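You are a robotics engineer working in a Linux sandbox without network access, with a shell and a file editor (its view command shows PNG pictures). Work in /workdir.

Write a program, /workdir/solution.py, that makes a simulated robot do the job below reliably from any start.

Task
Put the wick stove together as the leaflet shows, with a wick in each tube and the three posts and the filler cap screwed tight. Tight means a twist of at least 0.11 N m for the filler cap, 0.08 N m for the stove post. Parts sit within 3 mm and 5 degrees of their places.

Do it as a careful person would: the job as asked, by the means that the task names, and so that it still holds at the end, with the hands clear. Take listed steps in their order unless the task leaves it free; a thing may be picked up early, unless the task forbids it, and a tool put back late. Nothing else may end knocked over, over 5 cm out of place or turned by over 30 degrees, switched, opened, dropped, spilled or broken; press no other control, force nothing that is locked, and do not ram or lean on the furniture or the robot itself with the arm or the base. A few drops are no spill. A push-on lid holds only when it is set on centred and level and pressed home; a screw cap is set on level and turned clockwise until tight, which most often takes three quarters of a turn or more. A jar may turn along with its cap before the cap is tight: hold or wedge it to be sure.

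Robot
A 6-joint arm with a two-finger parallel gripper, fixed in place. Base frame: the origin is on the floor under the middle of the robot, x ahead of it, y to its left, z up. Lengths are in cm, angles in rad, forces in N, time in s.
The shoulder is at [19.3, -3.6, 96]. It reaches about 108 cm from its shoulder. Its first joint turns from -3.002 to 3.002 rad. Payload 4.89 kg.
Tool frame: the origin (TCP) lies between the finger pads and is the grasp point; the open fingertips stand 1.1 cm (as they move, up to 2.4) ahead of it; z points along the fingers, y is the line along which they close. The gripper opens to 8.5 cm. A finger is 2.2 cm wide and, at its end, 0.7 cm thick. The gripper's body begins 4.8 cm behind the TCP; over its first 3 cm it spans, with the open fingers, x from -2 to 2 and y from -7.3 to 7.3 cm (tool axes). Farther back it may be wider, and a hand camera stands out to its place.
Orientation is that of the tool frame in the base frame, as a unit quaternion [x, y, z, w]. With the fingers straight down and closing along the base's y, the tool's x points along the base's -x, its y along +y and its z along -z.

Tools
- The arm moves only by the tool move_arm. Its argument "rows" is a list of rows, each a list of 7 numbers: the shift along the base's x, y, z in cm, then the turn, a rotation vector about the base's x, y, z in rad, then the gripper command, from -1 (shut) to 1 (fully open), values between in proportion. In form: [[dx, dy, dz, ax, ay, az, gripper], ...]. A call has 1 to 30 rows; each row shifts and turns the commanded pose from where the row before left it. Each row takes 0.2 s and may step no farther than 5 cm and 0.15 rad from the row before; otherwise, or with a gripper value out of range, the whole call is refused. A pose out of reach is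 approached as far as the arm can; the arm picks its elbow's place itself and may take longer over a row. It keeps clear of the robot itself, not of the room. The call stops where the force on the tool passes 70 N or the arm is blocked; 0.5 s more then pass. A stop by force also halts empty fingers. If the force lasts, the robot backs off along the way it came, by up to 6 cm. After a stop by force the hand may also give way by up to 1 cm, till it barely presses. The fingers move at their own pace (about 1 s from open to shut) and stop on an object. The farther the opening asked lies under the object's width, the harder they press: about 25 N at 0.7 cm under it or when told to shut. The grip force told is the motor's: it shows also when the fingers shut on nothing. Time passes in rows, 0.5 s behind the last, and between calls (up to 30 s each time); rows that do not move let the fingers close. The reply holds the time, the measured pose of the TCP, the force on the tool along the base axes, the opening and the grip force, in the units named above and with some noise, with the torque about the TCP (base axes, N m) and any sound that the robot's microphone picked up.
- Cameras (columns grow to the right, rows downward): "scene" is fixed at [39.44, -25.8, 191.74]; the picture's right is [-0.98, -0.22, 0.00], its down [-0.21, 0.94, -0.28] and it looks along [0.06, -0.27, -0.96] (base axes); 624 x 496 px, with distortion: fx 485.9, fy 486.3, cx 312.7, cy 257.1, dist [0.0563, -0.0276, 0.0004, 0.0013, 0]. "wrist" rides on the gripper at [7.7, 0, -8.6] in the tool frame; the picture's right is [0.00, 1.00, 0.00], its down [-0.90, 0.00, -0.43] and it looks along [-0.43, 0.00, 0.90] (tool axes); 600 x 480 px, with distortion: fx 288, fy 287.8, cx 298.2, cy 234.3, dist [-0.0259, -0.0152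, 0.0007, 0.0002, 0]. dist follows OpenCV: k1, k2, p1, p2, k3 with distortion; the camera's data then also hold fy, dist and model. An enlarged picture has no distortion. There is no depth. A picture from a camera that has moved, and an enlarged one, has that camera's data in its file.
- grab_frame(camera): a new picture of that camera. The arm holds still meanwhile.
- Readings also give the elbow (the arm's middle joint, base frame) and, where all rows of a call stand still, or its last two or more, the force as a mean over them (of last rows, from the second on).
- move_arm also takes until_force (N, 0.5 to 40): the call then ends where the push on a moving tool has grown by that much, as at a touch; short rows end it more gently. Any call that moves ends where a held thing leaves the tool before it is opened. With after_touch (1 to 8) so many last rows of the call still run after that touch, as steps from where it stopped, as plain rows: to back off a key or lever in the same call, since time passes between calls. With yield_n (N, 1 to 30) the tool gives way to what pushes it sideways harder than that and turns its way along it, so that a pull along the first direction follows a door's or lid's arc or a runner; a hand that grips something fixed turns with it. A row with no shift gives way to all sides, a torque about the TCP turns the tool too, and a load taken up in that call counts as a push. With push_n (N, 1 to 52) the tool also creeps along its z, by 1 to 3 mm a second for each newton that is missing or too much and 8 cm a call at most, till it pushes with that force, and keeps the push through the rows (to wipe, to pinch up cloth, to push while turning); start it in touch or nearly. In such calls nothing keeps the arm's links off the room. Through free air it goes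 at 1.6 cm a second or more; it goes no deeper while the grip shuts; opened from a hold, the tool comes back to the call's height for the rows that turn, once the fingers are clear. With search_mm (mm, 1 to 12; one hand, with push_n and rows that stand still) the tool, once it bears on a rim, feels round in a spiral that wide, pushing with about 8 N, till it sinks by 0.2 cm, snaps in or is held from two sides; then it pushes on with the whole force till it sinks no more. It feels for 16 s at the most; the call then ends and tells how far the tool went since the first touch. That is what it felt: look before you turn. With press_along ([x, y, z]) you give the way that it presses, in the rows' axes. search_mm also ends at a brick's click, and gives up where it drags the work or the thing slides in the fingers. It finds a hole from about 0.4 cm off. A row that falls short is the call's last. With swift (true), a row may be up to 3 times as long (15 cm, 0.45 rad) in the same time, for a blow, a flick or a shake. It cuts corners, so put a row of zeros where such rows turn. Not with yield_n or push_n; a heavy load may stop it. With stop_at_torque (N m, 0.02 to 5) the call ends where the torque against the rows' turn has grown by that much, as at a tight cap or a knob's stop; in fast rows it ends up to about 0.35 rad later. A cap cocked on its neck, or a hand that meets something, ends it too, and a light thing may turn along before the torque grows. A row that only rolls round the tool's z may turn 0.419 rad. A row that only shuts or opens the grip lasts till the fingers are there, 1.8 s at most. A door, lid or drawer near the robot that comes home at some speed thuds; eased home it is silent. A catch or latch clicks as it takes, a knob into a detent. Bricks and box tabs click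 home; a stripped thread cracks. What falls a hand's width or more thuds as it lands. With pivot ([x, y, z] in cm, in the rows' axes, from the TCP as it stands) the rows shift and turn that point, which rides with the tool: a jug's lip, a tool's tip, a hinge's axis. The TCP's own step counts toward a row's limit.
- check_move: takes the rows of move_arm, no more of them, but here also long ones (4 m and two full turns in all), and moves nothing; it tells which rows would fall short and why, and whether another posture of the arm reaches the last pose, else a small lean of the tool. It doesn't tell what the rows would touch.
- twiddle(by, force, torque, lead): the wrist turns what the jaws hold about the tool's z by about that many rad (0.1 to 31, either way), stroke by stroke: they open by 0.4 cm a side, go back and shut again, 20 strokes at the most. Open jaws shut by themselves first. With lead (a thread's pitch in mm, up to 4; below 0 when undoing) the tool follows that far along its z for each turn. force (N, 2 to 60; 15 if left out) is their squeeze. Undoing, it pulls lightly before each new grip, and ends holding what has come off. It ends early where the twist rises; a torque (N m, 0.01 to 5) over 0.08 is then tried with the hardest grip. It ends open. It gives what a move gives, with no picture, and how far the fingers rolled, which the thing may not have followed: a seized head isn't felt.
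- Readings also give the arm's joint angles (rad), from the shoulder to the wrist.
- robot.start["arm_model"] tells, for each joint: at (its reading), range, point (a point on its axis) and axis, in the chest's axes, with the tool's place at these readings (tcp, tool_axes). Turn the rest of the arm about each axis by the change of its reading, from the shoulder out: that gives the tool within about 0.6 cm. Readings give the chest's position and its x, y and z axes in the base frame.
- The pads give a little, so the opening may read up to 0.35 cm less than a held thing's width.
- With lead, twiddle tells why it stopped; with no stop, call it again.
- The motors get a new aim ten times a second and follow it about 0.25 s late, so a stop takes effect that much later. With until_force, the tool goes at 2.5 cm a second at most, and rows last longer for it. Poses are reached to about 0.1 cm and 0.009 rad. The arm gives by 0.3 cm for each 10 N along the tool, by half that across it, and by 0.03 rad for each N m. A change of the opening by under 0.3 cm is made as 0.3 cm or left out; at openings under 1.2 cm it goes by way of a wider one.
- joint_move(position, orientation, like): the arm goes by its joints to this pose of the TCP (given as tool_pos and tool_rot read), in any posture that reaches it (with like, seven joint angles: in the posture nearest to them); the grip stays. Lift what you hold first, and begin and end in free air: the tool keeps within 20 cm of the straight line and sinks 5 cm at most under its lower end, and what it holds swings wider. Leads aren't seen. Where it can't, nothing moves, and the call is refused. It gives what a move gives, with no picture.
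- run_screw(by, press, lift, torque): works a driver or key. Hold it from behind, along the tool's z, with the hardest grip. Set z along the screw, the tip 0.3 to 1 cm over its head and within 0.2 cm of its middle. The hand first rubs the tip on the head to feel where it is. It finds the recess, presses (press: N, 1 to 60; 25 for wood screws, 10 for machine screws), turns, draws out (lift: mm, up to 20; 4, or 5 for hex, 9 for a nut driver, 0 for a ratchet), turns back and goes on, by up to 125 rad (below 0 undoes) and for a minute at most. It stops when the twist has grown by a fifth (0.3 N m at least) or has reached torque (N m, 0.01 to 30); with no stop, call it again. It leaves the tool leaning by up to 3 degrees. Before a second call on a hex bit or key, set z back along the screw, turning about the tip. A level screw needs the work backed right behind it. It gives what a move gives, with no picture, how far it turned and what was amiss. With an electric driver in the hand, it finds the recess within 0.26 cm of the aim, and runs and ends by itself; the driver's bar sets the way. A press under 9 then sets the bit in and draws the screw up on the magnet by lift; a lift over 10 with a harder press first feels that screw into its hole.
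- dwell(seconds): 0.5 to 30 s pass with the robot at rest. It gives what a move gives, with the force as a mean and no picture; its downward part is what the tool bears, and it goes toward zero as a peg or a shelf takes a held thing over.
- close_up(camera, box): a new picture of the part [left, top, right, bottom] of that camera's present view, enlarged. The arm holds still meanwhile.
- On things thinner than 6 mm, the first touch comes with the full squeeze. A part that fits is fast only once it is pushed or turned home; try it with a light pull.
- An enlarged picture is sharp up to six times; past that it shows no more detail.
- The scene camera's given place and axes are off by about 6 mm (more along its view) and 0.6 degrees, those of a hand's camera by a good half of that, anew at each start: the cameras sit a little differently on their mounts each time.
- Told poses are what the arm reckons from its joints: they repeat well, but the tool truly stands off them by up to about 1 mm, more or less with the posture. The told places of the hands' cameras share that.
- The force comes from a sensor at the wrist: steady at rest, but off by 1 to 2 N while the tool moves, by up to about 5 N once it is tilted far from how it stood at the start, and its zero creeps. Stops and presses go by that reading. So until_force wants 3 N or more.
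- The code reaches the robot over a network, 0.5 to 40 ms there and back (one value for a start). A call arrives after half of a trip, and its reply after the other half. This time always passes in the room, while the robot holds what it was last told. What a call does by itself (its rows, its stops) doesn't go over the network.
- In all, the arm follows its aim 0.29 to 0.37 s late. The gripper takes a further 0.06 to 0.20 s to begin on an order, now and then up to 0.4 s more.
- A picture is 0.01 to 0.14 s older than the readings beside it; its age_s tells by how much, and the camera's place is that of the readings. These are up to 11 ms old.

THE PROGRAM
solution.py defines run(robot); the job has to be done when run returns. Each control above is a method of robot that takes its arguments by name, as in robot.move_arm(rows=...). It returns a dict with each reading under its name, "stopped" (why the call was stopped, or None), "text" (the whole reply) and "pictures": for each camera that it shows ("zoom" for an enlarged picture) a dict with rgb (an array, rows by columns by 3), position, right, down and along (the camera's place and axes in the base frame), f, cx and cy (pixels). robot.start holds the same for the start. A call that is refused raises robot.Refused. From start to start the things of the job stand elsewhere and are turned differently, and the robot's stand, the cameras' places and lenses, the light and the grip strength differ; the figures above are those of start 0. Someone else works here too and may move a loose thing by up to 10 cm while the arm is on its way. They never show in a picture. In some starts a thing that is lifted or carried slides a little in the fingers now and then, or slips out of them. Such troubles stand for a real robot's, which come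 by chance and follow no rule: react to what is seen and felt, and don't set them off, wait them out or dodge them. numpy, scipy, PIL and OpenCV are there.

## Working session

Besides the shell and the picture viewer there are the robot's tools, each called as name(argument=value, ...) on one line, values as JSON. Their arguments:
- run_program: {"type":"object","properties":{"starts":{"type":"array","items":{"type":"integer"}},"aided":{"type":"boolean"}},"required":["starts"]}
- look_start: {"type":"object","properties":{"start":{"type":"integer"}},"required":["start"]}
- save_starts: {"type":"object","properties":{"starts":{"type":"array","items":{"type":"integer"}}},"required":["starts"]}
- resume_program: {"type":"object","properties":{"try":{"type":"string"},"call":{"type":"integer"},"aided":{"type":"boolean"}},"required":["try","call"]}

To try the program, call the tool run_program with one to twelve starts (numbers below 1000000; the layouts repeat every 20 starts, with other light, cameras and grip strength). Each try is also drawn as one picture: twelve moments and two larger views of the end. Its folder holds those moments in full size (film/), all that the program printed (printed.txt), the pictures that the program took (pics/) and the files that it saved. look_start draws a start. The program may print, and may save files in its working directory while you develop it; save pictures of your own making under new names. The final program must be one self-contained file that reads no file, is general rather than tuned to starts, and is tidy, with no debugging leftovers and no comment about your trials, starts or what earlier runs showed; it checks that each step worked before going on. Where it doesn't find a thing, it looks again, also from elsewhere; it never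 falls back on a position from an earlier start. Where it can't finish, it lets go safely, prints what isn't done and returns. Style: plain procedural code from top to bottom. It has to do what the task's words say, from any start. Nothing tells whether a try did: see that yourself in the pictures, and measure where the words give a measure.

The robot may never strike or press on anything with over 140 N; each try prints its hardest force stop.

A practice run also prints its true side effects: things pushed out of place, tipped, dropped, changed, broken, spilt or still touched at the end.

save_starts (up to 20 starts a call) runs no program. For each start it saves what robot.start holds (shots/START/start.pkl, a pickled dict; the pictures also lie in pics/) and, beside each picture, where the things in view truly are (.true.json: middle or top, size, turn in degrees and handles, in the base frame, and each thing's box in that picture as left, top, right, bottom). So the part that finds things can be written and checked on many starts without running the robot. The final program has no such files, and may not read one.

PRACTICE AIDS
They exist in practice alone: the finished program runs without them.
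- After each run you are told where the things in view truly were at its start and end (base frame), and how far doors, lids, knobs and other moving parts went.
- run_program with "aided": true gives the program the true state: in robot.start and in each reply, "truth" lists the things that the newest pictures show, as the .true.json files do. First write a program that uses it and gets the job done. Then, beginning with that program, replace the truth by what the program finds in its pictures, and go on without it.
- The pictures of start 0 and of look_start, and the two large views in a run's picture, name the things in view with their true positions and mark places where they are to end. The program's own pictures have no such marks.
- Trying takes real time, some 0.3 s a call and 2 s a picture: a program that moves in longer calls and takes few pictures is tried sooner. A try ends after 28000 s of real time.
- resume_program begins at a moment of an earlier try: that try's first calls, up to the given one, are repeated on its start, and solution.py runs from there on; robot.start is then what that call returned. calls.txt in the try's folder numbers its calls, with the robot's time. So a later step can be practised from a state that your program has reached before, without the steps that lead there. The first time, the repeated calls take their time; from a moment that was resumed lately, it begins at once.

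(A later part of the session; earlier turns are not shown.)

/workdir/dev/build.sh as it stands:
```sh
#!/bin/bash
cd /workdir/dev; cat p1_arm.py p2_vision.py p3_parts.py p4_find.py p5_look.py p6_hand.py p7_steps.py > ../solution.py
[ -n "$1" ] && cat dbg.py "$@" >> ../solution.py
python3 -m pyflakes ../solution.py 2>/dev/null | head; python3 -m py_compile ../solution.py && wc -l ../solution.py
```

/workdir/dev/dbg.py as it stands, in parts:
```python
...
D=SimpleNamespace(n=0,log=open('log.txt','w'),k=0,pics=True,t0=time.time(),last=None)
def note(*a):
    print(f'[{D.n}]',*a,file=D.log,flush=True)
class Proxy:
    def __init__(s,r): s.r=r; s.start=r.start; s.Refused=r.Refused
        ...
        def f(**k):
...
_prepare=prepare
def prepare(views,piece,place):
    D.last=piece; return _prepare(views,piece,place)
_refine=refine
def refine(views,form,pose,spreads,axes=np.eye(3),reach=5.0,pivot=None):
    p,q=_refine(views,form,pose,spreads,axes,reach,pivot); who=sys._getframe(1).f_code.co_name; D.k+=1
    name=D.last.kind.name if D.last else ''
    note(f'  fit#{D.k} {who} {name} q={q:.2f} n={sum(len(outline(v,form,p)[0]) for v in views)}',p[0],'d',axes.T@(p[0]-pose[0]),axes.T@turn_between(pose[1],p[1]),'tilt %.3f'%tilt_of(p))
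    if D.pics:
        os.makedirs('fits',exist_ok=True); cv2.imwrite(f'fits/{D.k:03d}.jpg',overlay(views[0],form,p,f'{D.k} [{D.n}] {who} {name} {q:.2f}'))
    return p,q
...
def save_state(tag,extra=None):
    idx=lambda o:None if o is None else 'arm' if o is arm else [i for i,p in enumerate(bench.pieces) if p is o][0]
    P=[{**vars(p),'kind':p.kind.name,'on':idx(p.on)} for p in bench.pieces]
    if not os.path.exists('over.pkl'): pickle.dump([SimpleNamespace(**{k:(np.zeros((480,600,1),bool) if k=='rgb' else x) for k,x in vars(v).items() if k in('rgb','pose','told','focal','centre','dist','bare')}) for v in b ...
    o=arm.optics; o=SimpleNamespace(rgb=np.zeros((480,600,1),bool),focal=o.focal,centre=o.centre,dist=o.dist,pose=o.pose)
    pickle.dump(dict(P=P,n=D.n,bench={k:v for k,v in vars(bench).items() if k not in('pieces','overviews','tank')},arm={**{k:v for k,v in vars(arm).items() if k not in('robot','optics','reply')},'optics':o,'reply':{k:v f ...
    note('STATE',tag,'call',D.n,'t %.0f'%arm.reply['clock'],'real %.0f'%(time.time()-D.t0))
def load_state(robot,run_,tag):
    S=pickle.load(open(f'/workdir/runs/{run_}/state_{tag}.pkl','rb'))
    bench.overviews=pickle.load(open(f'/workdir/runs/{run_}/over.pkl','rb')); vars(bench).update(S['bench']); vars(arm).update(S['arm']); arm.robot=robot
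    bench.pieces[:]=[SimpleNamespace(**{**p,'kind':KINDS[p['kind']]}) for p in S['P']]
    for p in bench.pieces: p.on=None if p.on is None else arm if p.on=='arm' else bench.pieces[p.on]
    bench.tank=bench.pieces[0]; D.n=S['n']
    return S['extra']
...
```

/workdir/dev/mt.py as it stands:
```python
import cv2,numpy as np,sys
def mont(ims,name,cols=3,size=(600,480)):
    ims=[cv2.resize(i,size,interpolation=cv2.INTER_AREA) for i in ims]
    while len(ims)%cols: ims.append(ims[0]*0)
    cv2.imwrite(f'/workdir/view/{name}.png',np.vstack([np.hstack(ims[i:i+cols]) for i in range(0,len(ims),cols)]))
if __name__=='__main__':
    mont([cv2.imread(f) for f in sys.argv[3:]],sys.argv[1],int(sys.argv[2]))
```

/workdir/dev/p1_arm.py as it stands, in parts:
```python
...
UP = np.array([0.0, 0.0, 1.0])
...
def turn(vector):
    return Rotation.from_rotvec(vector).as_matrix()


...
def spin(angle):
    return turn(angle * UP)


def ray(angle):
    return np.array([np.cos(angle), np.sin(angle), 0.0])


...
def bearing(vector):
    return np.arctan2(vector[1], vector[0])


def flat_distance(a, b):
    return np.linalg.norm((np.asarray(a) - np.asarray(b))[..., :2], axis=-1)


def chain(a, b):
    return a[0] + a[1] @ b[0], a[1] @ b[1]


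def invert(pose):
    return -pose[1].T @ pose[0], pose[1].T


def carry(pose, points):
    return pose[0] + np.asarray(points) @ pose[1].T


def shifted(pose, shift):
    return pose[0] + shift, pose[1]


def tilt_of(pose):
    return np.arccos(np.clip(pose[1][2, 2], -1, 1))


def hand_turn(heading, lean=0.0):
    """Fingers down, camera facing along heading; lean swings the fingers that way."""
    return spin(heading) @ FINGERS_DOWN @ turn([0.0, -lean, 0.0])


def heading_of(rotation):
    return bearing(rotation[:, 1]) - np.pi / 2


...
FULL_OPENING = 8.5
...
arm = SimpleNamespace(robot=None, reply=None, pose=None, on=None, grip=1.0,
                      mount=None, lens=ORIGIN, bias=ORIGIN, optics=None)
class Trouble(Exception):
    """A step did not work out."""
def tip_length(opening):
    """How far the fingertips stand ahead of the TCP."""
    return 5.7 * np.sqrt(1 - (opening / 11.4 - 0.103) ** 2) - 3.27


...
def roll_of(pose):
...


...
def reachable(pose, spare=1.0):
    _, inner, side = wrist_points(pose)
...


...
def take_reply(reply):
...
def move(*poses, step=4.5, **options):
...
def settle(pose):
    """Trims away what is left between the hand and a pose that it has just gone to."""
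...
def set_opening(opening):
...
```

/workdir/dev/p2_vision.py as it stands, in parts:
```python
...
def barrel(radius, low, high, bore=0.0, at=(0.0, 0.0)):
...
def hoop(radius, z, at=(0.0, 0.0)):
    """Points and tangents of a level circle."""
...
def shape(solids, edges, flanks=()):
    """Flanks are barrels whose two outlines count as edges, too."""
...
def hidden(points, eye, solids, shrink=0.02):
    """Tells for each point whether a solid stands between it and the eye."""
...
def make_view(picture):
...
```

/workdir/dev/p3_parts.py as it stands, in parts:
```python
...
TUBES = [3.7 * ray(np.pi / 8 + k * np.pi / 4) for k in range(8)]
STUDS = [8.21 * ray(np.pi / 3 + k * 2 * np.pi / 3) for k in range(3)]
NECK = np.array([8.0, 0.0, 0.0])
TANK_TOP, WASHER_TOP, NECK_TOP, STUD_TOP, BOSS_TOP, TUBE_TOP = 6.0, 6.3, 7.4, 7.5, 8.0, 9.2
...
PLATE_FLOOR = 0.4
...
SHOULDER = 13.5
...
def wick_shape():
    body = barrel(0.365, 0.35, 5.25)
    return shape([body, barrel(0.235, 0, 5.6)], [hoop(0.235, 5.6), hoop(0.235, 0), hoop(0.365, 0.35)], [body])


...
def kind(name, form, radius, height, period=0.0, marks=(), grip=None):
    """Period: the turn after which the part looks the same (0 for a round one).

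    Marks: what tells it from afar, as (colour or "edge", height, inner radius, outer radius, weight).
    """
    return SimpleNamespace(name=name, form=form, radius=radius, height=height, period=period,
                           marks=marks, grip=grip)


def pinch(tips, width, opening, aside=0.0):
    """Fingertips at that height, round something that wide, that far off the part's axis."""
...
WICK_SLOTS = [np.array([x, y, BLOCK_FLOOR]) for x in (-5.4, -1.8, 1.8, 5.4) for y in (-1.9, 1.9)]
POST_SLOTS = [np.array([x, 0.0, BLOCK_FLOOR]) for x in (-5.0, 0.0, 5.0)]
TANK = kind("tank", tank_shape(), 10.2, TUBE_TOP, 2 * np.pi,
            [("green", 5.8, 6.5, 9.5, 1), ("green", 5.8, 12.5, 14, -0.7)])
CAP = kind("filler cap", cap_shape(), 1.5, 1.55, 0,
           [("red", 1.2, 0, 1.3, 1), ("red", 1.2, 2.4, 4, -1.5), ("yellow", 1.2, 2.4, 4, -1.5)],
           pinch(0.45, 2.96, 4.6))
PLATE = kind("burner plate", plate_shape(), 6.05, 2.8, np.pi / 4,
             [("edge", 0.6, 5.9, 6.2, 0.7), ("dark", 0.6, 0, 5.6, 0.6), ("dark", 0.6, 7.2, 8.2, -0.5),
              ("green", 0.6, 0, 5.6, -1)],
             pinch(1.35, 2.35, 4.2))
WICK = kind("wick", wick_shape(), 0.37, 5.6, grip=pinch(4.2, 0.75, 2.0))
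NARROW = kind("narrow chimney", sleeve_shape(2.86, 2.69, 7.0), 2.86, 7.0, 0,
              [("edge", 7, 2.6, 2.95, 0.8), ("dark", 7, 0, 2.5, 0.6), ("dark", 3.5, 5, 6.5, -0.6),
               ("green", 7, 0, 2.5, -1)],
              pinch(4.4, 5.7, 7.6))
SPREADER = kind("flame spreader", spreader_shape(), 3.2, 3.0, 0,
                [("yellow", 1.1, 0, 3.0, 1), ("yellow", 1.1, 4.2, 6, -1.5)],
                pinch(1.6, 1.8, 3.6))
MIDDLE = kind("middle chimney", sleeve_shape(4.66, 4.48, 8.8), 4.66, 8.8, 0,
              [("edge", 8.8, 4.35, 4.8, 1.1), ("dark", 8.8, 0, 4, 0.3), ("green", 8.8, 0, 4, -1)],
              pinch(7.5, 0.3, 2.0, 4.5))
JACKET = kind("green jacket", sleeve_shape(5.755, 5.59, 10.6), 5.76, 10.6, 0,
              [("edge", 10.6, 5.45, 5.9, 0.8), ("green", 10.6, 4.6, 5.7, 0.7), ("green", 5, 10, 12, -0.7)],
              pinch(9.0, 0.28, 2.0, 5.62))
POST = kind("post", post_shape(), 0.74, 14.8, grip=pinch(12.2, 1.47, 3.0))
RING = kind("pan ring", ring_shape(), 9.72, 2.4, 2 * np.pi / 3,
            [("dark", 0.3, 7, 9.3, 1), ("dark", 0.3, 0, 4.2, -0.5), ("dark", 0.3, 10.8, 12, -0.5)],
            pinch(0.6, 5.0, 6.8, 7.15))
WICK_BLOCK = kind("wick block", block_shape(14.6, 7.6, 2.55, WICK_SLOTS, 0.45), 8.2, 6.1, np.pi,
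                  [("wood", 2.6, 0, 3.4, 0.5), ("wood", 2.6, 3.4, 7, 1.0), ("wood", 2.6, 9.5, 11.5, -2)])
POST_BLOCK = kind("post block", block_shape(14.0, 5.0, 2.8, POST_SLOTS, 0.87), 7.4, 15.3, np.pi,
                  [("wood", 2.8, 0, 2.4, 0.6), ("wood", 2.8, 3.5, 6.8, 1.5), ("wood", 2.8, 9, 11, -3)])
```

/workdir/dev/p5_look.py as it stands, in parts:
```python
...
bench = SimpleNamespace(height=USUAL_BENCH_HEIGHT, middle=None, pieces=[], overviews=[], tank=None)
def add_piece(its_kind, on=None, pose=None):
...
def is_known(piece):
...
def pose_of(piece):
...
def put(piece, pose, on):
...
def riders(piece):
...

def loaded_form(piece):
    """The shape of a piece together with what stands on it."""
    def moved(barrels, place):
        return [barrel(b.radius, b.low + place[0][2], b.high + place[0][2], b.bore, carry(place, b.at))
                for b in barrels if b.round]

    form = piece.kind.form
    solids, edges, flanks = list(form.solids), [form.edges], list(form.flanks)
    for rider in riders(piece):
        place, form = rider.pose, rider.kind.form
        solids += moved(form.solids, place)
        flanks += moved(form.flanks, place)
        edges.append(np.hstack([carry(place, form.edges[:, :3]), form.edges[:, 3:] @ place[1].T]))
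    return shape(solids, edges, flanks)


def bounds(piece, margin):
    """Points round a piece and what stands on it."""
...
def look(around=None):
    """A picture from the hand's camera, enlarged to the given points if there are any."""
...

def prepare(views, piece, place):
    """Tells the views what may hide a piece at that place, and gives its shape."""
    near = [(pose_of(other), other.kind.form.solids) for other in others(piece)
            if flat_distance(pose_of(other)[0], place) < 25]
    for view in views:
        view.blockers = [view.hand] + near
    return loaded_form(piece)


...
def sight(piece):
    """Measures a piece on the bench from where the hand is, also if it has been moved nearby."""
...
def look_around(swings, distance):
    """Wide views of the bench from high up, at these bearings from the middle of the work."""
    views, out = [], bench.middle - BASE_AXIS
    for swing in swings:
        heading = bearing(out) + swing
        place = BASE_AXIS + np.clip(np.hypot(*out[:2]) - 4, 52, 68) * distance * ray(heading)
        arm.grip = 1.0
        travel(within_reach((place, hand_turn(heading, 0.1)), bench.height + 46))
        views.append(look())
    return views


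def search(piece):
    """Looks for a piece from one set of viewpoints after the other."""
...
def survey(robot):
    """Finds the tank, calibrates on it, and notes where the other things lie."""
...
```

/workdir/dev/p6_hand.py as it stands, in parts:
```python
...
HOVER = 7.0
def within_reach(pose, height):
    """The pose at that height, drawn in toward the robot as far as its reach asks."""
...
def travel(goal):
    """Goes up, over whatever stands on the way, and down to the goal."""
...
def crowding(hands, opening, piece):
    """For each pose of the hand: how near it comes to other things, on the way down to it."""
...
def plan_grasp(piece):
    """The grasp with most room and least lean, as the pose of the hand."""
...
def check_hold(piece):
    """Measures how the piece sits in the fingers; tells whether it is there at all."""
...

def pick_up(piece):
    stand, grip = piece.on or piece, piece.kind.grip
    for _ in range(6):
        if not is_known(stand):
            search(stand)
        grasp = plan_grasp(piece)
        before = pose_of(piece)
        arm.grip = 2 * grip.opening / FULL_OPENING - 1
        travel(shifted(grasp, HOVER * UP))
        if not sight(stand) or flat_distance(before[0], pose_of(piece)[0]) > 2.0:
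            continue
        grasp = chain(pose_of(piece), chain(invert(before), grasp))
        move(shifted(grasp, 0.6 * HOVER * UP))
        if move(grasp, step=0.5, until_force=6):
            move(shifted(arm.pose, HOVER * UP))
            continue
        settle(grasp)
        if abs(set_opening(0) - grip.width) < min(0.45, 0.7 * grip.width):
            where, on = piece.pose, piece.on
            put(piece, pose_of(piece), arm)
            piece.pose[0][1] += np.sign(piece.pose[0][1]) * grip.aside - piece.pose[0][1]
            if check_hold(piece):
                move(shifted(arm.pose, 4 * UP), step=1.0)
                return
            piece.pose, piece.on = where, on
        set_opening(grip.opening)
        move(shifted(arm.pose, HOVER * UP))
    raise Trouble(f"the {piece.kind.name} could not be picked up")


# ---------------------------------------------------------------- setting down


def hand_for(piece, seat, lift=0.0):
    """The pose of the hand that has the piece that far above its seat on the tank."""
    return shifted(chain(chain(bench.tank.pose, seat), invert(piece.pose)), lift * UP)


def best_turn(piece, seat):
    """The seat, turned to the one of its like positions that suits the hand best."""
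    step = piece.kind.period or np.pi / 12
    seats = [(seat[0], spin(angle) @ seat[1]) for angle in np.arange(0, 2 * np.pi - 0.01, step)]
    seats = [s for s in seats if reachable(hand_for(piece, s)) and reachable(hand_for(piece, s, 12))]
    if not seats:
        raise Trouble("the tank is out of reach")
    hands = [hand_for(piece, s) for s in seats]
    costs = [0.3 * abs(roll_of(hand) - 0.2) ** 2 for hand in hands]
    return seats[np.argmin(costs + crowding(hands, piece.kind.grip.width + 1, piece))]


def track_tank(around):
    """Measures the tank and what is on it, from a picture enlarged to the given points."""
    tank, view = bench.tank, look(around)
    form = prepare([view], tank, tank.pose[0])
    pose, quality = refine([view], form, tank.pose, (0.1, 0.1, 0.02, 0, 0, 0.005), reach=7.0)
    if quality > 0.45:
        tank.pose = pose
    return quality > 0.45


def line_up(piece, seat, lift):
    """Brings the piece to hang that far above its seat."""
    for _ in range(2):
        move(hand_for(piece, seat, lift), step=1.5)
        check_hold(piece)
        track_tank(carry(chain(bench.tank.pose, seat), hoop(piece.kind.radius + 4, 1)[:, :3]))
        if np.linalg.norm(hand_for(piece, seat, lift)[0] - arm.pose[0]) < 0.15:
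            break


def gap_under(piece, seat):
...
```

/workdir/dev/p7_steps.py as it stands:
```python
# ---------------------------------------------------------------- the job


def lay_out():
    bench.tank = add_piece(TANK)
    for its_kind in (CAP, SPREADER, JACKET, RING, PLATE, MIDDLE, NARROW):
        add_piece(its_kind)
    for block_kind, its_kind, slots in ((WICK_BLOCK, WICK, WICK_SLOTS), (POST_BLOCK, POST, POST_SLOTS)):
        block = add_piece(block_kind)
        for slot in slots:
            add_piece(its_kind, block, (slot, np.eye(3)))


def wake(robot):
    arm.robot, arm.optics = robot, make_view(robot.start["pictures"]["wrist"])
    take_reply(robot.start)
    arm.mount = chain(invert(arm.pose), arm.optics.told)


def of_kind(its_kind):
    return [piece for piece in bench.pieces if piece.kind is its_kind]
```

```bash
cd /workdir
grep -n "inspect stiff\|inspect wick\|inspect " runs/015_start2/log.txt | cut -c1-170 | head -14
```

```text
13:[176]   fit#7 inspect wick q=0.87 n=45 [ 55.477 -54.171  79.007] d [-0.106 -0.03   0.19 ] [-0.001  0.005  0.   ] tilt 0.006
25:[200]   fit#14 inspect wick q=0.72 n=46 [ 58.344 -54.337  78.933] d [-0.03   0.059  0.144] [ 0.006  0.003 -0.   ] tilt 0.006
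37:[225]   fit#21 inspect wick q=0.80 n=46 [ 60.559 -52.618  79.014] d [0.034 0.006 0.193] [ 0.001 -0.004 -0.   ] tilt 0.002
49:[252]   fit#28 inspect wick q=0.77 n=44 [ 60.737 -49.828  78.984] d [-0.073 -0.032  0.176] [ 0.001  0.002 -0.   ] tilt 0.002
61:[277]   fit#35 inspect wick q=0.72 n=45 [ 58.998 -47.548  78.988] d [-0.055  0.008  0.164] [ 0.009  0.003 -0.   ] tilt 0.006
75:[305]   fit#44 inspect wick q=0.89 n=46 [ 56.129 -47.273  79.033] d [-0.037  0.038  0.158] [-0.003  0.007  0.   ] tilt 0.005
91:[334]   fit#51 inspect narrow chimney q=0.96 n=225 [ 57.129 -50.874  81.128] d [-0.021 -0.026 -0.066] [-0.002 -0.     0.   ] tilt 0.002
109:[364]   fit#58 inspect flame spreader q=0.82 n=190 [ 56.997 -50.818  87.342] d [-0.079  0.056 -0.059] [-0.005  0.015  0.   ] tilt 0.007
127:[393]   fit#65 inspect middle chimney q=0.91 n=287 [ 57.237 -50.89   81.235] d [ 0.046 -0.007  0.027] [-0.005 -0.004  0.   ] tilt 0.003
145:[422]   fit#72 inspect green jacket q=0.64 n=285 [ 57.217 -50.779  81.343] d [-0.131  0.074 -0.193] [ 0.008  0.004 -0.   ] tilt 0.005
```

```bash
cd /workdir; python3 dev/mt.py wk 3 runs/015_start2/fits/0{21,35,58,65,72}.jpg runs/016_start2/fits/$(ls runs/016_start2/fits | tail -1)
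```

```text
(no output)
```

View /workdir/view/wk.png

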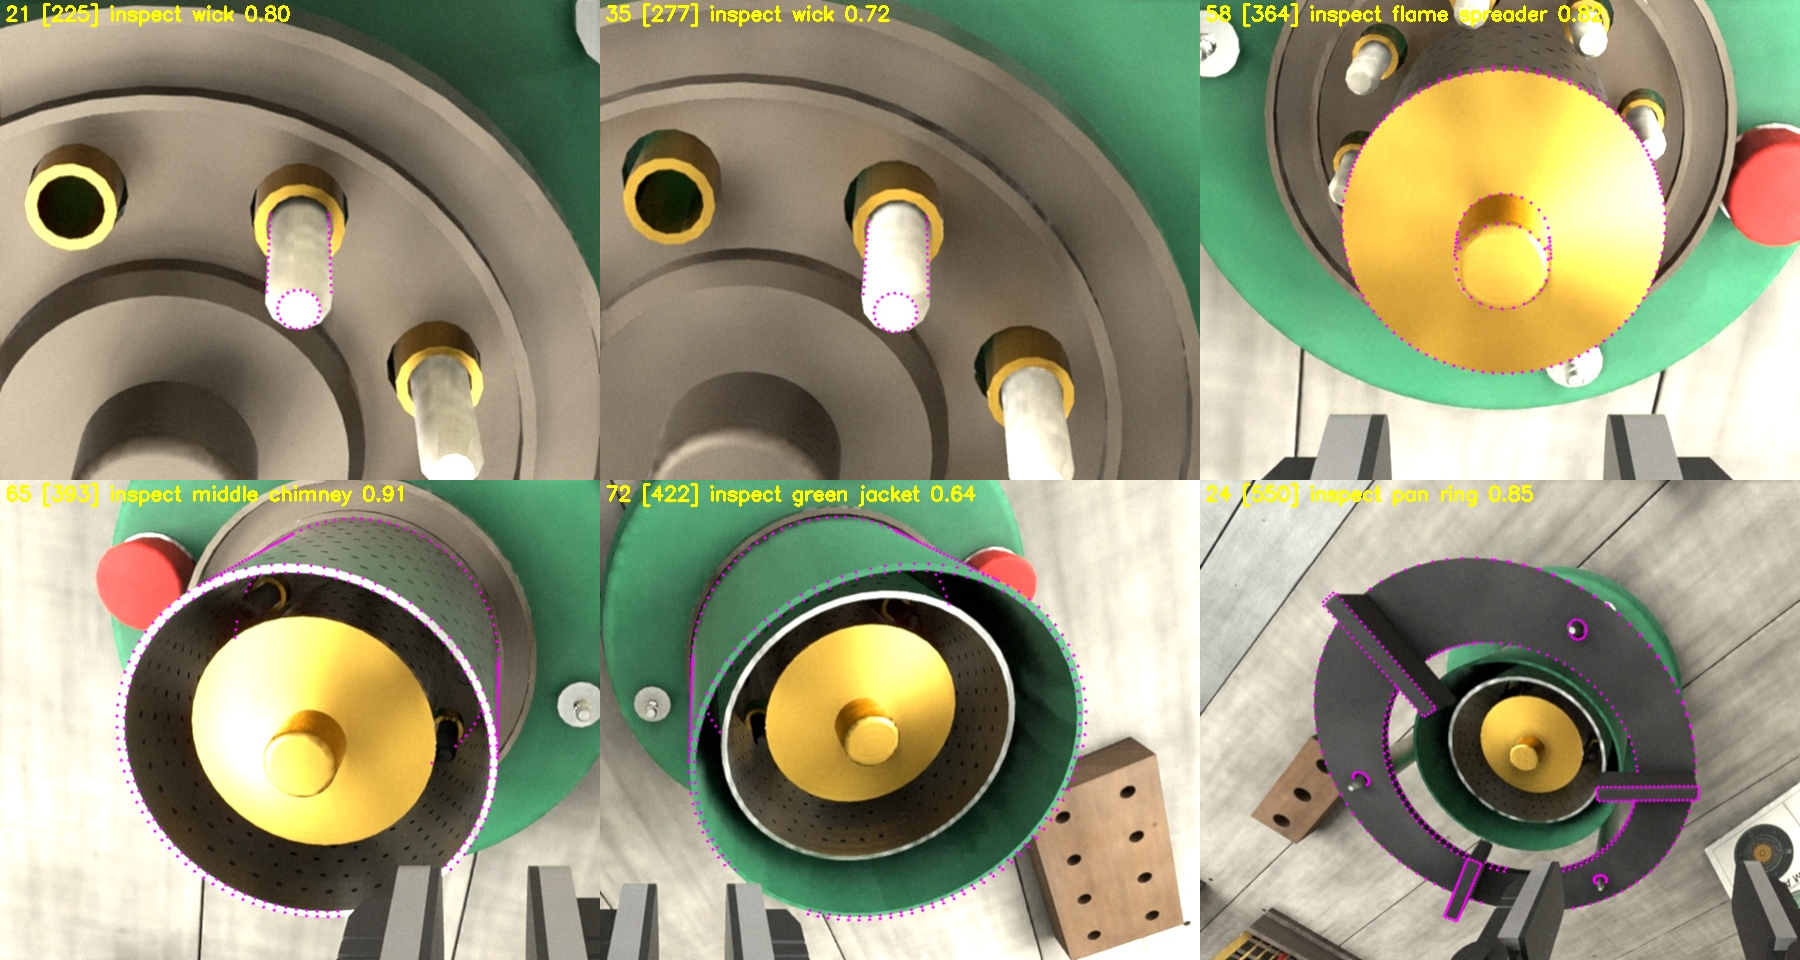

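```bash
cd /workdir/dev; python3 - <<'E'
import re
def sub(f,a,b,n=1):
    s=open(f).read(); assert a in s,(f,a); open(f,'w').write(s.replace(a,b) if n==0 else s.replace(a,b,n))
sub('p3_parts.py','''    return shape([body, barrel(0.235, 0, 5.6)], [hoop(0.235, 5.6), hoop(0.235, 0), hoop(0.365, 0.35)], [body])''',
'''    edges = [hoop(0.235, 0), hoop(0.365, 0.35), hoop(0.365, 5.25), hoop(0.235, 5.6)]
    return shape([body, barrel(0.235, 0, 5.6)], edges, [body])''')
sub('p3_parts.py','pinch(7.5, 0.3, 2.0, 4.5)','pinch(7.5, 0.2, 2.0, 4.5)')
sub('p3_parts.py','pinch(9.0, 0.28, 2.0, 5.62)','pinch(9.0, 0.2, 2.0, 5.6)')
sub('p5_look.py','''def loaded_form(piece):
    """The shape of a piece together with what stands on it."""''','''def loaded_form(piece, exact):
    """The shape of a piece with what stands on it; if exact, without the edges of parts that have play."""''')
sub('p5_look.py','''        flanks += moved(form.flanks, place)
        edges.append(np.hstack([carry(place, form.edges[:, :3]), form.edges[:, 3:] @ place[1].T]))''','''        if rider.kind in (CAP, WICK, POST) or not exact:
            flanks += moved(form.flanks, place)
            edges.append(np.hstack([carry(place, form.edges[:, :3]), form.edges[:, 3:] @ place[1].T]))''')
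sub('p5_look.py','def prepare(views, piece, place):','def prepare(views, piece, place, exact=False):')
sub('p5_look.py','    return loaded_form(piece)','    return loaded_form(piece, exact)')
sub('p5_look.py','''        arm.grip = 1.0
        travel(within''','''        if not riders(arm):
            arm.grip = 1.0
        travel(within''')
sub('dbg.py','''def prepare(views,piece,place):
    D.last=piece; return _prepare(views,piece,place)''','''def prepare(views,piece,place,exact=False):
    D.last=piece; return _prepare(views,piece,place,exact)''')
sub('p3_parts.py','''    return SimpleNamespace(name=name, form=form, radius=radius, height=height, period=period,
                           marks=marks, grip=grip)''','''    return SimpleNamespace(name=name, form=form, radius=radius, height=height, period=period,
                           marks=marks, grip=grip)''')
s=open('p6_hand.py').read()
s=s[:s.index('def pick_up(piece):')]+'''def pick_up(piece):
    stand, grip = piece.on or piece, piece.kind.grip
    for _ in range(6):
        if not is_known(stand):
            search(stand)
        grasp = plan_grasp(piece)
        before = pose_of(piece)
        arm.grip = 2 * grip.opening / FULL_OPENING - 1
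        travel(shifted(grasp, HOVER * UP))
        if not sight(stand) or flat_distance(before[0], pose_of(piece)[0]) > 2.0:
            continue
        grasp = chain(pose_of(piece), chain(invert(before), grasp))
        move(shifted(grasp, 0.6 * HOVER * UP))
        if not move(grasp, step=0.5, until_force=6):
            settle(grasp)
            if abs(set_opening(0) - grip.width) < 0.45:
                put(piece, pose_of(piece), arm)
                piece.pose[0][1] = np.sign(piece.pose[0][1]) * grip.aside
                move(shifted(arm.pose, 4 * UP), step=1.0)
                return require_hold(piece)
            set_opening(grip.opening)
        move(shifted(arm.pose, HOVER * UP))
    raise Trouble(f"the {piece.kind.name} could not be picked up")


'''
s=s.replace('''def pick_up(piece):''','''def require_hold(piece):
    if not check_hold(piece):
        raise Trouble(f"the {piece.kind.name} has left the fingers")


def pick_up(piece):''')
s+='''# ---------------------------------------------------------------- setting down
# A seat is the pose that a piece is to have on the tank, in the tank's frame.


def hand_for(piece, seat, lift=0.0):
    """The pose of the hand that has the piece that far above its seat."""
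    return shifted(chain(chain(bench.tank.pose, seat), invert(piece.pose)), lift * UP)


def gap_under(piece, seat):
    return (pose_of(piece)[0] - carry(bench.tank.pose, seat[0]))[2]


def best_turn(piece, seat):
    """The seat, turned to the one of its like positions that suits the hand and its camera best."""
    step = piece.kind.period or np.pi / 12
    seats = [(seat[0], spin(angle) @ seat[1]) for angle in np.arange(0, 2 * np.pi - 0.01, step)]
    seats = [s for s in seats if reachable(hand_for(piece, s)) and reachable(hand_for(piece, s, 12))]
    if not seats:
        raise Trouble("the tank is out of reach")
    hands, solids = [hand_for(piece, s) for s in seats], loaded_form(bench.tank, True).solids
    foot = carry(seat, hoop(piece.kind.radius, 2.0)[:, :3])
    costs = [0.3 * abs(roll_of(hand) - 0.2) ** 2
             + 3 * hidden(foot, carry(invert(bench.tank.pose), carry(hand, arm.mount[0])), solids).mean()
             for hand in hands]
    return seats[np.argmin(costs + crowding(hands, piece.kind.grip.width + 1, piece))]


def track_tank(view):
    """Measures the tank by what is fast on it; tells whether it stands about where it stood."""
    tank = bench.tank
    pose, quality = refine([view], prepare([view], tank, tank.pose[0], True), tank.pose,
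                           (0.1, 0.1, 0.02, 0, 0, 0.005), reach=7.0)
    if quality > 0.45:
        tank.pose = pose
    return quality > 0.45


def line_up(piece, seat, lift):
    """Brings the piece to hang that far above its seat; fails if the tank is not where it was."""
    for _ in range(3):
        move(hand_for(piece, seat, lift), step=1.5)
        require_hold(piece)
        around = carry(chain(bench.tank.pose, seat), hoop(piece.kind.radius + 4, 1)[:, :3])
        if not track_tank(look(around if piece.kind in (CAP, WICK) else bounds(bench.tank, 0))):
            return False
        if np.linalg.norm(hand_for(piece, seat, lift)[0] - arm.pose[0]) < 0.2:
            break
    return True


def bring(piece, seat):
    """Carries the piece over its seat, clear of the stove, and gives the seat as turned for the hand."""
    for _ in range(4):
        if not is_known(bench.tank):
            search(bench.tank)
        seat = best_turn(piece, seat)
        lift = bounds(bench.tank, 0)[:, 2].max() - bench.height - seat[0][2] + 2.0
        travel(hand_for(piece, seat, lift))
        if line_up(piece, seat, lift):
            return seat
        if not sight(bench.tank):
            bench.tank.pose = None
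    raise Trouble("the tank could not be measured")


def sink(piece, seat, entry, attempt):
    """Lowers the piece straight down till it bears; later attempts aim a little to one side."""
    aside = 0.15 * (attempt > 1) * ray(attempt * np.pi / 2)
    move(shifted(hand_for(piece, seat, entry + 0.3), aside), step=0.5)
    for _ in range(2):
        move(shifted(hand_for(piece, seat, -0.3), aside), step=0.1 if entry < 2 else 0.15, until_force=4)
        if gap_under(piece, seat) < 0.25:
            break


def slip_in(piece, seat, entry, attempt):
    """Sets a sleeve inside a rim: dips one edge in, draws that against the rim, and levels it."""
    middle, rotation = chain(bench.tank.pose, seat)
    side = ray(bearing(arm.pose[0] - middle) + attempt * 0.75 * np.pi)
    back, beyond = (0.3, 0.45) if piece.kind is JACKET else (0.12, 0.3)

    def hand(tilt, out, edge):
        place = middle + out * side + (edge + tilt * piece.kind.radius) * UP
        return chain((place, turn(tilt * np.cross(UP, side)) @ rotation), invert(piece.pose))

    move(hand(0.08, -back, entry + 0.4), step=0.5)
    move(hand(0.08, -back, 0.2), step=0.1, until_force=4)
    move(hand(0.08, beyond, 0.2), step=0.1, until_force=5)
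    move(*[hand(tilt, beyond, 0.2) for tilt in np.linspace(0.07, 0, 8)], until_force=4)
    move(hand(0, beyond / 2, -0.3), step=0.1, until_force=4)
    if gap_under(piece, seat) < 0.2:
        move(hand(0, 0, 0.1), step=0.1)


def lower(piece, seat, entry, rest):
    """Lowers the piece until it is no more than rest above its seat; its entry begins that far above."""
    for attempt in range(6):
        if not line_up(piece, seat, entry + 0.7):
            raise Trouble("the tank has moved")
        (slip_in if piece.kind in (MIDDLE, JACKET) else sink)(piece, seat, entry, attempt)
        if gap_under(piece, seat) < rest:
            return
        move(shifted(arm.pose, (entry + 0.7 - gap_under(piece, seat)) * UP), step=0.3)
    raise Trouble(f"the {piece.kind.name} does not go into its place")


def let_go(piece):
    put(piece, pose_of(piece), bench.tank)
    set_opening(max(piece.kind.grip.width + 0.8, 1.4))


def screw_tight(piece, seat, lead, torque):
    """Stands the hand upright over the thread and turns the piece till the twist reaches torque."""
    grip, rolled = piece.kind.grip, 0.0
    height = gap_under(piece, seat) + grip.tips - tip_length(grip.width)
    upright = (carry(bench.tank.pose, seat[0]) + height * UP, hand_turn(heading_of(arm.pose[1])))
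    move(upright, step=0.5)
    settle(upright)
    for _ in range(4):
        reply = take_reply(arm.robot.twiddle(by=20.0, force=20, torque=torque, lead=lead))
        rolled += abs(reply["fingers rolled"])
        arm.grip = 2 * reply["width"] / FULL_OPENING - 1
        if reply["stopped"]:
            break
    return "torque asked for" in (arm.reply["stopped"] or "") and rolled > np.pi


def sits_right(piece, seat):
    """Looks at a piece that has been let go, and tells whether it is in its seat."""
    tank = bench.tank
    for rise in (8, 5):
        move(shifted(arm.pose, rise / 2 * UP), step=1.0)
        move(shifted(arm.pose, rise / 2 * UP))
        left, piece.pose = piece.pose, seat
        track_tank(look(bounds(tank, 0)))
        view = look(bounds(piece, 1.0))
        form = prepare([view], piece, pose_of(piece)[0])
        pose, quality = max((refine([view], form, chain(tank.pose, start), (0.1, 0.1, 0.1, 0.02, 0.02, 0.01))
                             for start in (seat, left)), key=lambda fit: fit[1])
        put(piece, pose, tank)
        if quality > 0.45 and np.linalg.norm(piece.pose[0] - seat[0]) < 0.27 and tilt_of(pose) < 0.035:
            if piece.kind in (CAP, WICK, POST):
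                piece.pose = seat
            return True
    return False


'''
open('p6_hand.py','w').write(s)
open('p7_steps.py','w').write('''# ---------------------------------------------------------------- the job


def lay_out():
    """Makes the pieces, and the leaflet's steps as (piece, seat, entry, thread).

    Entry: how far above its seat a piece first meets the stove. Thread: its lead and the twist to reach.
    """
    bench.tank = add_piece(TANK)
    cap, spreader, jacket, ring, plate, middle, narrow, wick_block, post_block = (
        add_piece(k) for k in (CAP, SPREADER, JACKET, RING, PLATE, MIDDLE, NARROW, WICK_BLOCK, POST_BLOCK))
    level, floor = np.eye(3), BOSS_TOP + PLATE_FLOOR
    steps = [(cap, (NECK + WASHER_TOP * UP, level), 1.1, (3.0, 0.17)),
             (plate, (BOSS_TOP * UP, spin(np.pi / 8)), 1.2, None)]
    for slot, tube in zip(WICK_SLOTS, TUBES):
        steps.append((add_piece(WICK, wick_block, (slot, level)), (tube + TANK_TOP * UP, level), 3.2, None))
    steps += [(narrow, (floor * UP, level), 0.75, None),
              (spreader, ((floor + NARROW.height - 0.8) * UP, level), 0.8, None),
              (middle, (floor * UP, level), 0.5, None),
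              (jacket, (floor * UP, level), 0.5, None)]
    for slot, stud in zip(POST_SLOTS, STUDS):
        steps.append((add_piece(POST, post_block, (slot, level)), (stud + WASHER_TOP * UP, level), 1.2, (1.0, 0.125)))
    return steps + [(ring, ((WASHER_TOP + SHOULDER) * UP, level), 1.3, None)]


def wake(robot):
    arm.robot, arm.optics = robot, make_view(robot.start["pictures"]["wrist"])
    take_reply(robot.start)
    arm.mount = chain(invert(arm.pose), arm.optics.told)


def recover(piece):
    raise Trouble(f"the {piece.kind.name} has been dropped")


def install(piece, seat, entry, thread):
    """Fetches a piece and fits it, over again if it doesn't end up right."""
    for _ in range(4):
        try:
            if piece.on is not arm:
                pick_up(piece)
            turned = bring(piece, seat)
            lower(piece, turned, entry, entry - 0.3 if thread else 0.22)
            let_go(piece)
            tight = not thread or screw_tight(piece, turned, *thread)
            if sits_right(piece, turned) and tight:
                return
            reason = Trouble(f"the {piece.kind.name} does not sit right")
        except Trouble as trouble:
            reason = trouble
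            if piece.on is arm and not check_hold(piece):
                recover(piece)
    raise reason


def run(robot):
    steps = lay_out()
    wake(robot)
    try:
        survey(robot)
        while steps:
            install(*steps[0])
            steps.pop(0)
    except (Trouble, robot.Refused) as trouble:
        print(f"Stopped: {trouble}. Not done: {', '.join(step[0].kind.name for step in steps)}.")
    move(within_reach(arm.pose, bench.height + 42))
''')
s=open('dbg.py').read()
s+='''
def of_kind(k): return [p for p in bench.pieces if p.kind is k]
_Trouble=Trouble
def _tinit(s,*a):
    Exception.__init__(s,*a); note('TROUBLE',*a); print(f'[{D.n}]',*a)
Trouble.__init__=_tinit
_install=install
def install(piece,seat,entry,thread):
    i=[k for k,p in enumerate(bench.pieces) if p is piece][0]; save_state(f's{i}')
    note('STEP',i,piece.kind.name); _install(piece,seat,entry,thread)
def wrapnote(name,f):
    g=globals()[name]
    def h(*a,**k):
        r=g(*a,**k); note(name.upper(),*f(r,*a)); return r
    globals()[name]=h
for nm in('sink','slip_in'): wrapnote(nm,lambda r,p,s,e,a:(p.kind.name,'attempt',a,'gap %.2f'%gap_under(p,s),'off',(pose_of(p)[0]-carry(bench.tank.pose,s[0]))[:2]))
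wrapnote('sits_right',lambda r,p,s:(p.kind.name,r,p.pose[0]-s[0]))
wrapnote('screw_tight',lambda r,p,*a:(p.kind.name,r))
wrapnote('plan_grasp',lambda r,p:(p.kind.name,r[0],'lean %.2f roll %.2f'%(np.arccos(-r[1][2,2]),roll_of(r))))
wrapnote('identify',lambda r,p,*a:(p.kind.name,r and p.pose[0]))
_run=run
def run(robot):
    robot=Proxy(robot)
    try: _run(robot)
    finally: note('END t %.0f'%arm.reply['clock'],'real %.0f'%(time.time()-D.t0))
def resume(robot,run_,tag):
    """goes on from the step saved as tag"""
    robot=Proxy(robot); steps=lay_out(); idx=[[k for k,p in enumerate(bench.pieces) if p is s[0]][0] for s in steps]
    load_state(robot,run_,tag); first=idx.index(int(tag[1:]))
    return [(bench.pieces[i],*s[1:]) for i,s in list(zip(idx,steps))[first:]]
'''
open('dbg.py','w').write(s)
open('e0.py','w').write('')
E
grep -n "kind in\|kind is" p*.py | head -20; ./build.sh e0.py
```

```text
p5_look.py:46:        if rider.kind in (CAP, WICK, POST) or not exact:
p5_look.py:112:                    and other.kind is not RING for other in others(piece))
p6_hand.py:63:    if piece.kind is RING:
p6_hand.py:180:        if not track_tank(look(around if piece.kind in (CAP, WICK) else bounds(bench.tank, 0))):
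p6_hand.py:216:    back, beyond = (0.3, 0.45) if piece.kind is JACKET else (0.12, 0.3)
p6_hand.py:236:        (slip_in if piece.kind in (MIDDLE, JACKET) else sink)(piece, seat, entry, attempt)
p6_hand.py:278:            if piece.kind in (CAP, WICK, POST):
1304 ../solution.py
```

run_program(starts=[0,1,3])

```text
start 0: the program ran to its end; ended at 439 s after 337 calls; force stops 0; side effects: none; picture: runs/024_start0/film.png
truly, at the start (base frame, cm): stove tank middle [46.3, -61.0, 77.6], turned -133.0 degrees; burner plate middle [60.8, -46.9, 74.4], turned -138.0 degrees; stiff wick middle [56.3, -29.4, 76.3], turned -142.0 degrees; stiff wick middle [53.4, -31.6, 76.3], turned -142.0 degrees; stiff wick middle [50.6, -33.8, 76.3], turned -142.0 degrees; stiff wick middle [47.7, -36.0, 76.3], turned -142.0 degrees; stiff wick middle [58.6, -32.4, 76.3], turned -142.0 degrees; stiff wick middle [55.8, -34.6, 76.3], turned -142.0 degrees; stiff wick middle [52.9, -36.8, 76.3], turned -142.0 degrees; stiff wick middle [50.1, -39.0, 76.3], turned -142.0 degrees; narrow chimney middle [64.5, -25.6, 76.5], turned -162.0 degrees; middle chimney middle [31.8, -73.2, 77.4], turned -134.0 degrees; green jacket middle [29.6, -96.9, 78.3], turned -94.0 degrees; flame spreader middle [8.0, -85.4, 74.5], turned -5.0 degrees; pan ring middle [78.1, -38.5, 74.2], turned -115.0 degrees; filler cap middle [54.2, -84.0, 73.8], turned -68.0 degrees
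truly, at the end (base frame, cm): stove tank middle [46.2, -60.9, 77.6], turned -134.0 degrees; burner plate middle [46.4, -60.8, 82.4], turned -89.0 degrees; stiff wick middle [43.4, -60.6, 82.3], turned 174.0 degrees; stiff wick middle [58.6, -32.4, 76.3], turned -142.0 degrees; stiff wick middle [55.8, -34.6, 76.3], turned -142.0 degrees; stiff wick middle [42.8, -59.5, 81.8], turned 166.0 degrees; narrow chimney middle [64.5, -25.6, 76.5], turned -162.0 degrees; middle chimney middle [31.8, -73.2, 77.4], turned -134.0 degrees; green jacket middle [29.6, -96.9, 78.3], turned -94.0 degrees; pan ring middle [78.1, -38.5, 74.2], turned -115.0 degrees; filler cap middle [40.5, -55.3, 80.4], turned -142.0 degrees; stove post middle [21.2, -65.4, 80.9], turned -129.0 degrees; stove post middle [18.0, -69.3, 80.9], turned -129.0 degrees; stove post middle [14.9, -73.2, 80.9], turned -129.0 degrees
[168] the wick does not sit right
[203] the wick does not sit right
[276] the wick does not sit right
[336] the wick could not be picked up
Stopped: the wick could not be picked up. Not done: wick, wick, wick, wick, wick, wick, wick, narrow chimney, flame spreader, middle chimney, green jacket, post, post, post, pan ring.

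start 1: the program ran to its end; ended at 150 s after 95 calls; force stops 0; side effects: stove tank on the floor; stove filler on the floor; picture: runs/024_start1/film.png
truly, at the start (base frame, cm): stove tank middle [58.4, -54.0, 77.6], turned -136.0 degrees; burner plate middle [76.8, -42.1, 74.4], turned -136.0 degrees; stiff wick middle [69.4, -26.6, 76.3], turned -132.0 degrees; stiff wick middle [67.0, -29.3, 76.3], turned -132.0 degrees; stiff wick middle [64.6, -32.0, 76.3], turned -132.0 degrees; stiff wick middle [62.1, -34.6, 76.3], turned -132.0 degrees; stiff wick middle [72.2, -29.2, 76.3], turned -132.0 degrees; stiff wick middle [69.8, -31.8, 76.3], turned -132.0 degrees; stiff wick middle [67.4, -34.5, 76.3], turned -132.0 degrees; stiff wick middle [65.0, -37.2, 76.3], turned -132.0 degrees; narrow chimney middle [77.5, -18.1, 76.5], turned 171.0 degrees; middle chimney middle [48.9, -71.6, 77.4], turned -141.0 degrees; green jacket middle [71.0, -81.5, 78.3], turned 85.0 degrees; flame spreader middle [26.6, -76.0, 74.5], turned -77.0 degrees; pan ring middle [93.0, -30.3, 74.2], turned -119.0 degrees; filler cap middle [34.3, -55.9, 73.8], turned 76.0 degrees
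truly, at the end (base frame, cm): burner plate middle [76.8, -42.1, 74.4], turned -136.0 degrees; stiff wick middle [69.4, -26.6, 76.3], turned -132.0 degrees; stiff wick middle [67.0, -29.3, 76.3], turned -132.0 degrees; stiff wick middle [64.6, -32.0, 76.3], turned -132.0 degrees; stiff wick middle [62.1, -34.6, 76.3], turned -132.0 degrees; stiff wick middle [72.2, -29.2, 76.3], turned -132.0 degrees; stiff wick middle [69.8, -31.8, 76.3], turned -132.0 degrees; stiff wick middle [67.4, -34.5, 76.3], turned -132.0 degrees; stiff wick middle [65.0, -37.2, 76.3], turned -132.0 degrees; narrow chimney middle [77.5, -18.1, 76.5], turned 171.0 degrees; middle chimney middle [48.9, -71.6, 77.4], turned -141.0 degrees; green jacket middle [71.0, -81.5, 78.3], turned 85.0 degrees; flame spreader middle [26.6, -76.0, 74.5], turned -77.0 degrees; pan ring middle [93.0, -30.3, 74.2], turned -119.0 degrees; stove post middle [42.5, -60.2, 80.9], turned -140.0 degrees; stove post middle [38.7, -63.4, 80.9], turned -140.0 degrees
[72] the filler cap does not sit right
[93] the arm met something on its way
[94] the filler cap has been dropped
Stopped: the filler cap has been dropped. Not done: filler cap, burner plate, wick, wick, wick, wick, wick, wick, wick, wick, narrow chimney, flame spreader, middle chimney, green jacket, post, post, post, pan ring.

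start 3: the program ran to its end; ended at 188 s after 96 calls; force stops 1, the hardest at 73 N; side effects: none; picture: runs/024_start3/film.png
truly, at the start (base frame, cm): stove tank middle [45.8, -55.2, 77.6], turned -141.0 degrees; burner plate middle [67.6, -47.2, 74.4], turned -125.0 degrees; stiff wick middle [59.1, -29.2, 76.3], turned -132.0 degrees; stiff wick middle [56.7, -31.9, 76.3], turned -132.0 degrees; stiff wick middle [54.3, -34.5, 76.3], turned -132.0 degrees; stiff wick middle [51.8, -37.2, 76.3], turned -132.0 degrees; stiff wick middle [61.9, -31.8, 76.3], turned -132.0 degrees; stiff wick middle [59.5, -34.4, 76.3], turned -132.0 degrees; stiff wick middle [57.1, -37.1, 76.3], turned -132.0 degrees; stiff wick middle [54.6, -39.8, 76.3], turned -132.0 degrees; narrow chimney middle [65.0, -24.0, 76.5], turned -43.0 degrees; middle chimney middle [57.7, -78.9, 77.4], turned -117.0 degrees; green jacket middle [19.4, -84.5, 78.3], turned 14.0 degrees; flame spreader middle [6.8, -77.1, 74.5], turned -63.0 degrees; pan ring middle [82.1, -33.4, 74.2], turned -125.0 degrees; filler cap middle [35.3, -71.5, 73.8], turned -18.0 degrees
truly, at the end (base frame, cm): stove tank middle [45.9, -56.7, 77.6], turned 130.0 degrees; burner plate middle [67.6, -47.2, 74.4], turned -125.0 degrees; stiff wick middle [59.1, -29.2, 76.3], turned -132.0 degrees; stiff wick middle [56.7, -31.9, 76.3], turned -132.0 degrees; stiff wick middle [54.3, -34.5, 76.3], turned -132.0 degrees; stiff wick middle [51.8, -37.2, 76.3], turned -132.0 degrees; stiff wick middle [61.9, -31.8, 76.3], turned -132.0 degrees; stiff wick middle [59.5, -34.4, 76.3], turned -132.0 degrees; stiff wick middle [57.1, -37.1, 76.3], turned -132.0 degrees; stiff wick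 middle [54.6, -39.8, 76.3], turned -132.0 degrees; narrow chimney middle [65.0, -24.0, 76.5], turned -43.0 degrees; middle chimney middle [57.7, -78.9, 77.4], turned -117.0 degrees; green jacket middle [19.4, -84.5, 78.3], turned 14.0 degrees; flame spreader middle [6.8, -77.1, 74.5], turned -63.0 degrees; pan ring middle [82.1, -33.4, 74.2], turned -125.0 degrees; filler cap middle [52.1, -51.6, 80.3], turned 123.0 degrees
[71] the filler cap does not sit right
[94] the arm met something on its way
[95] the filler cap has been dropped
Stopped: the filler cap has been dropped. Not done: filler cap, burner plate, wick, wick, wick, wick, wick, wick, wick, wick, narrow chimney, flame spreader, middle chimney, green jacket, post, post, post, pan ring.
```

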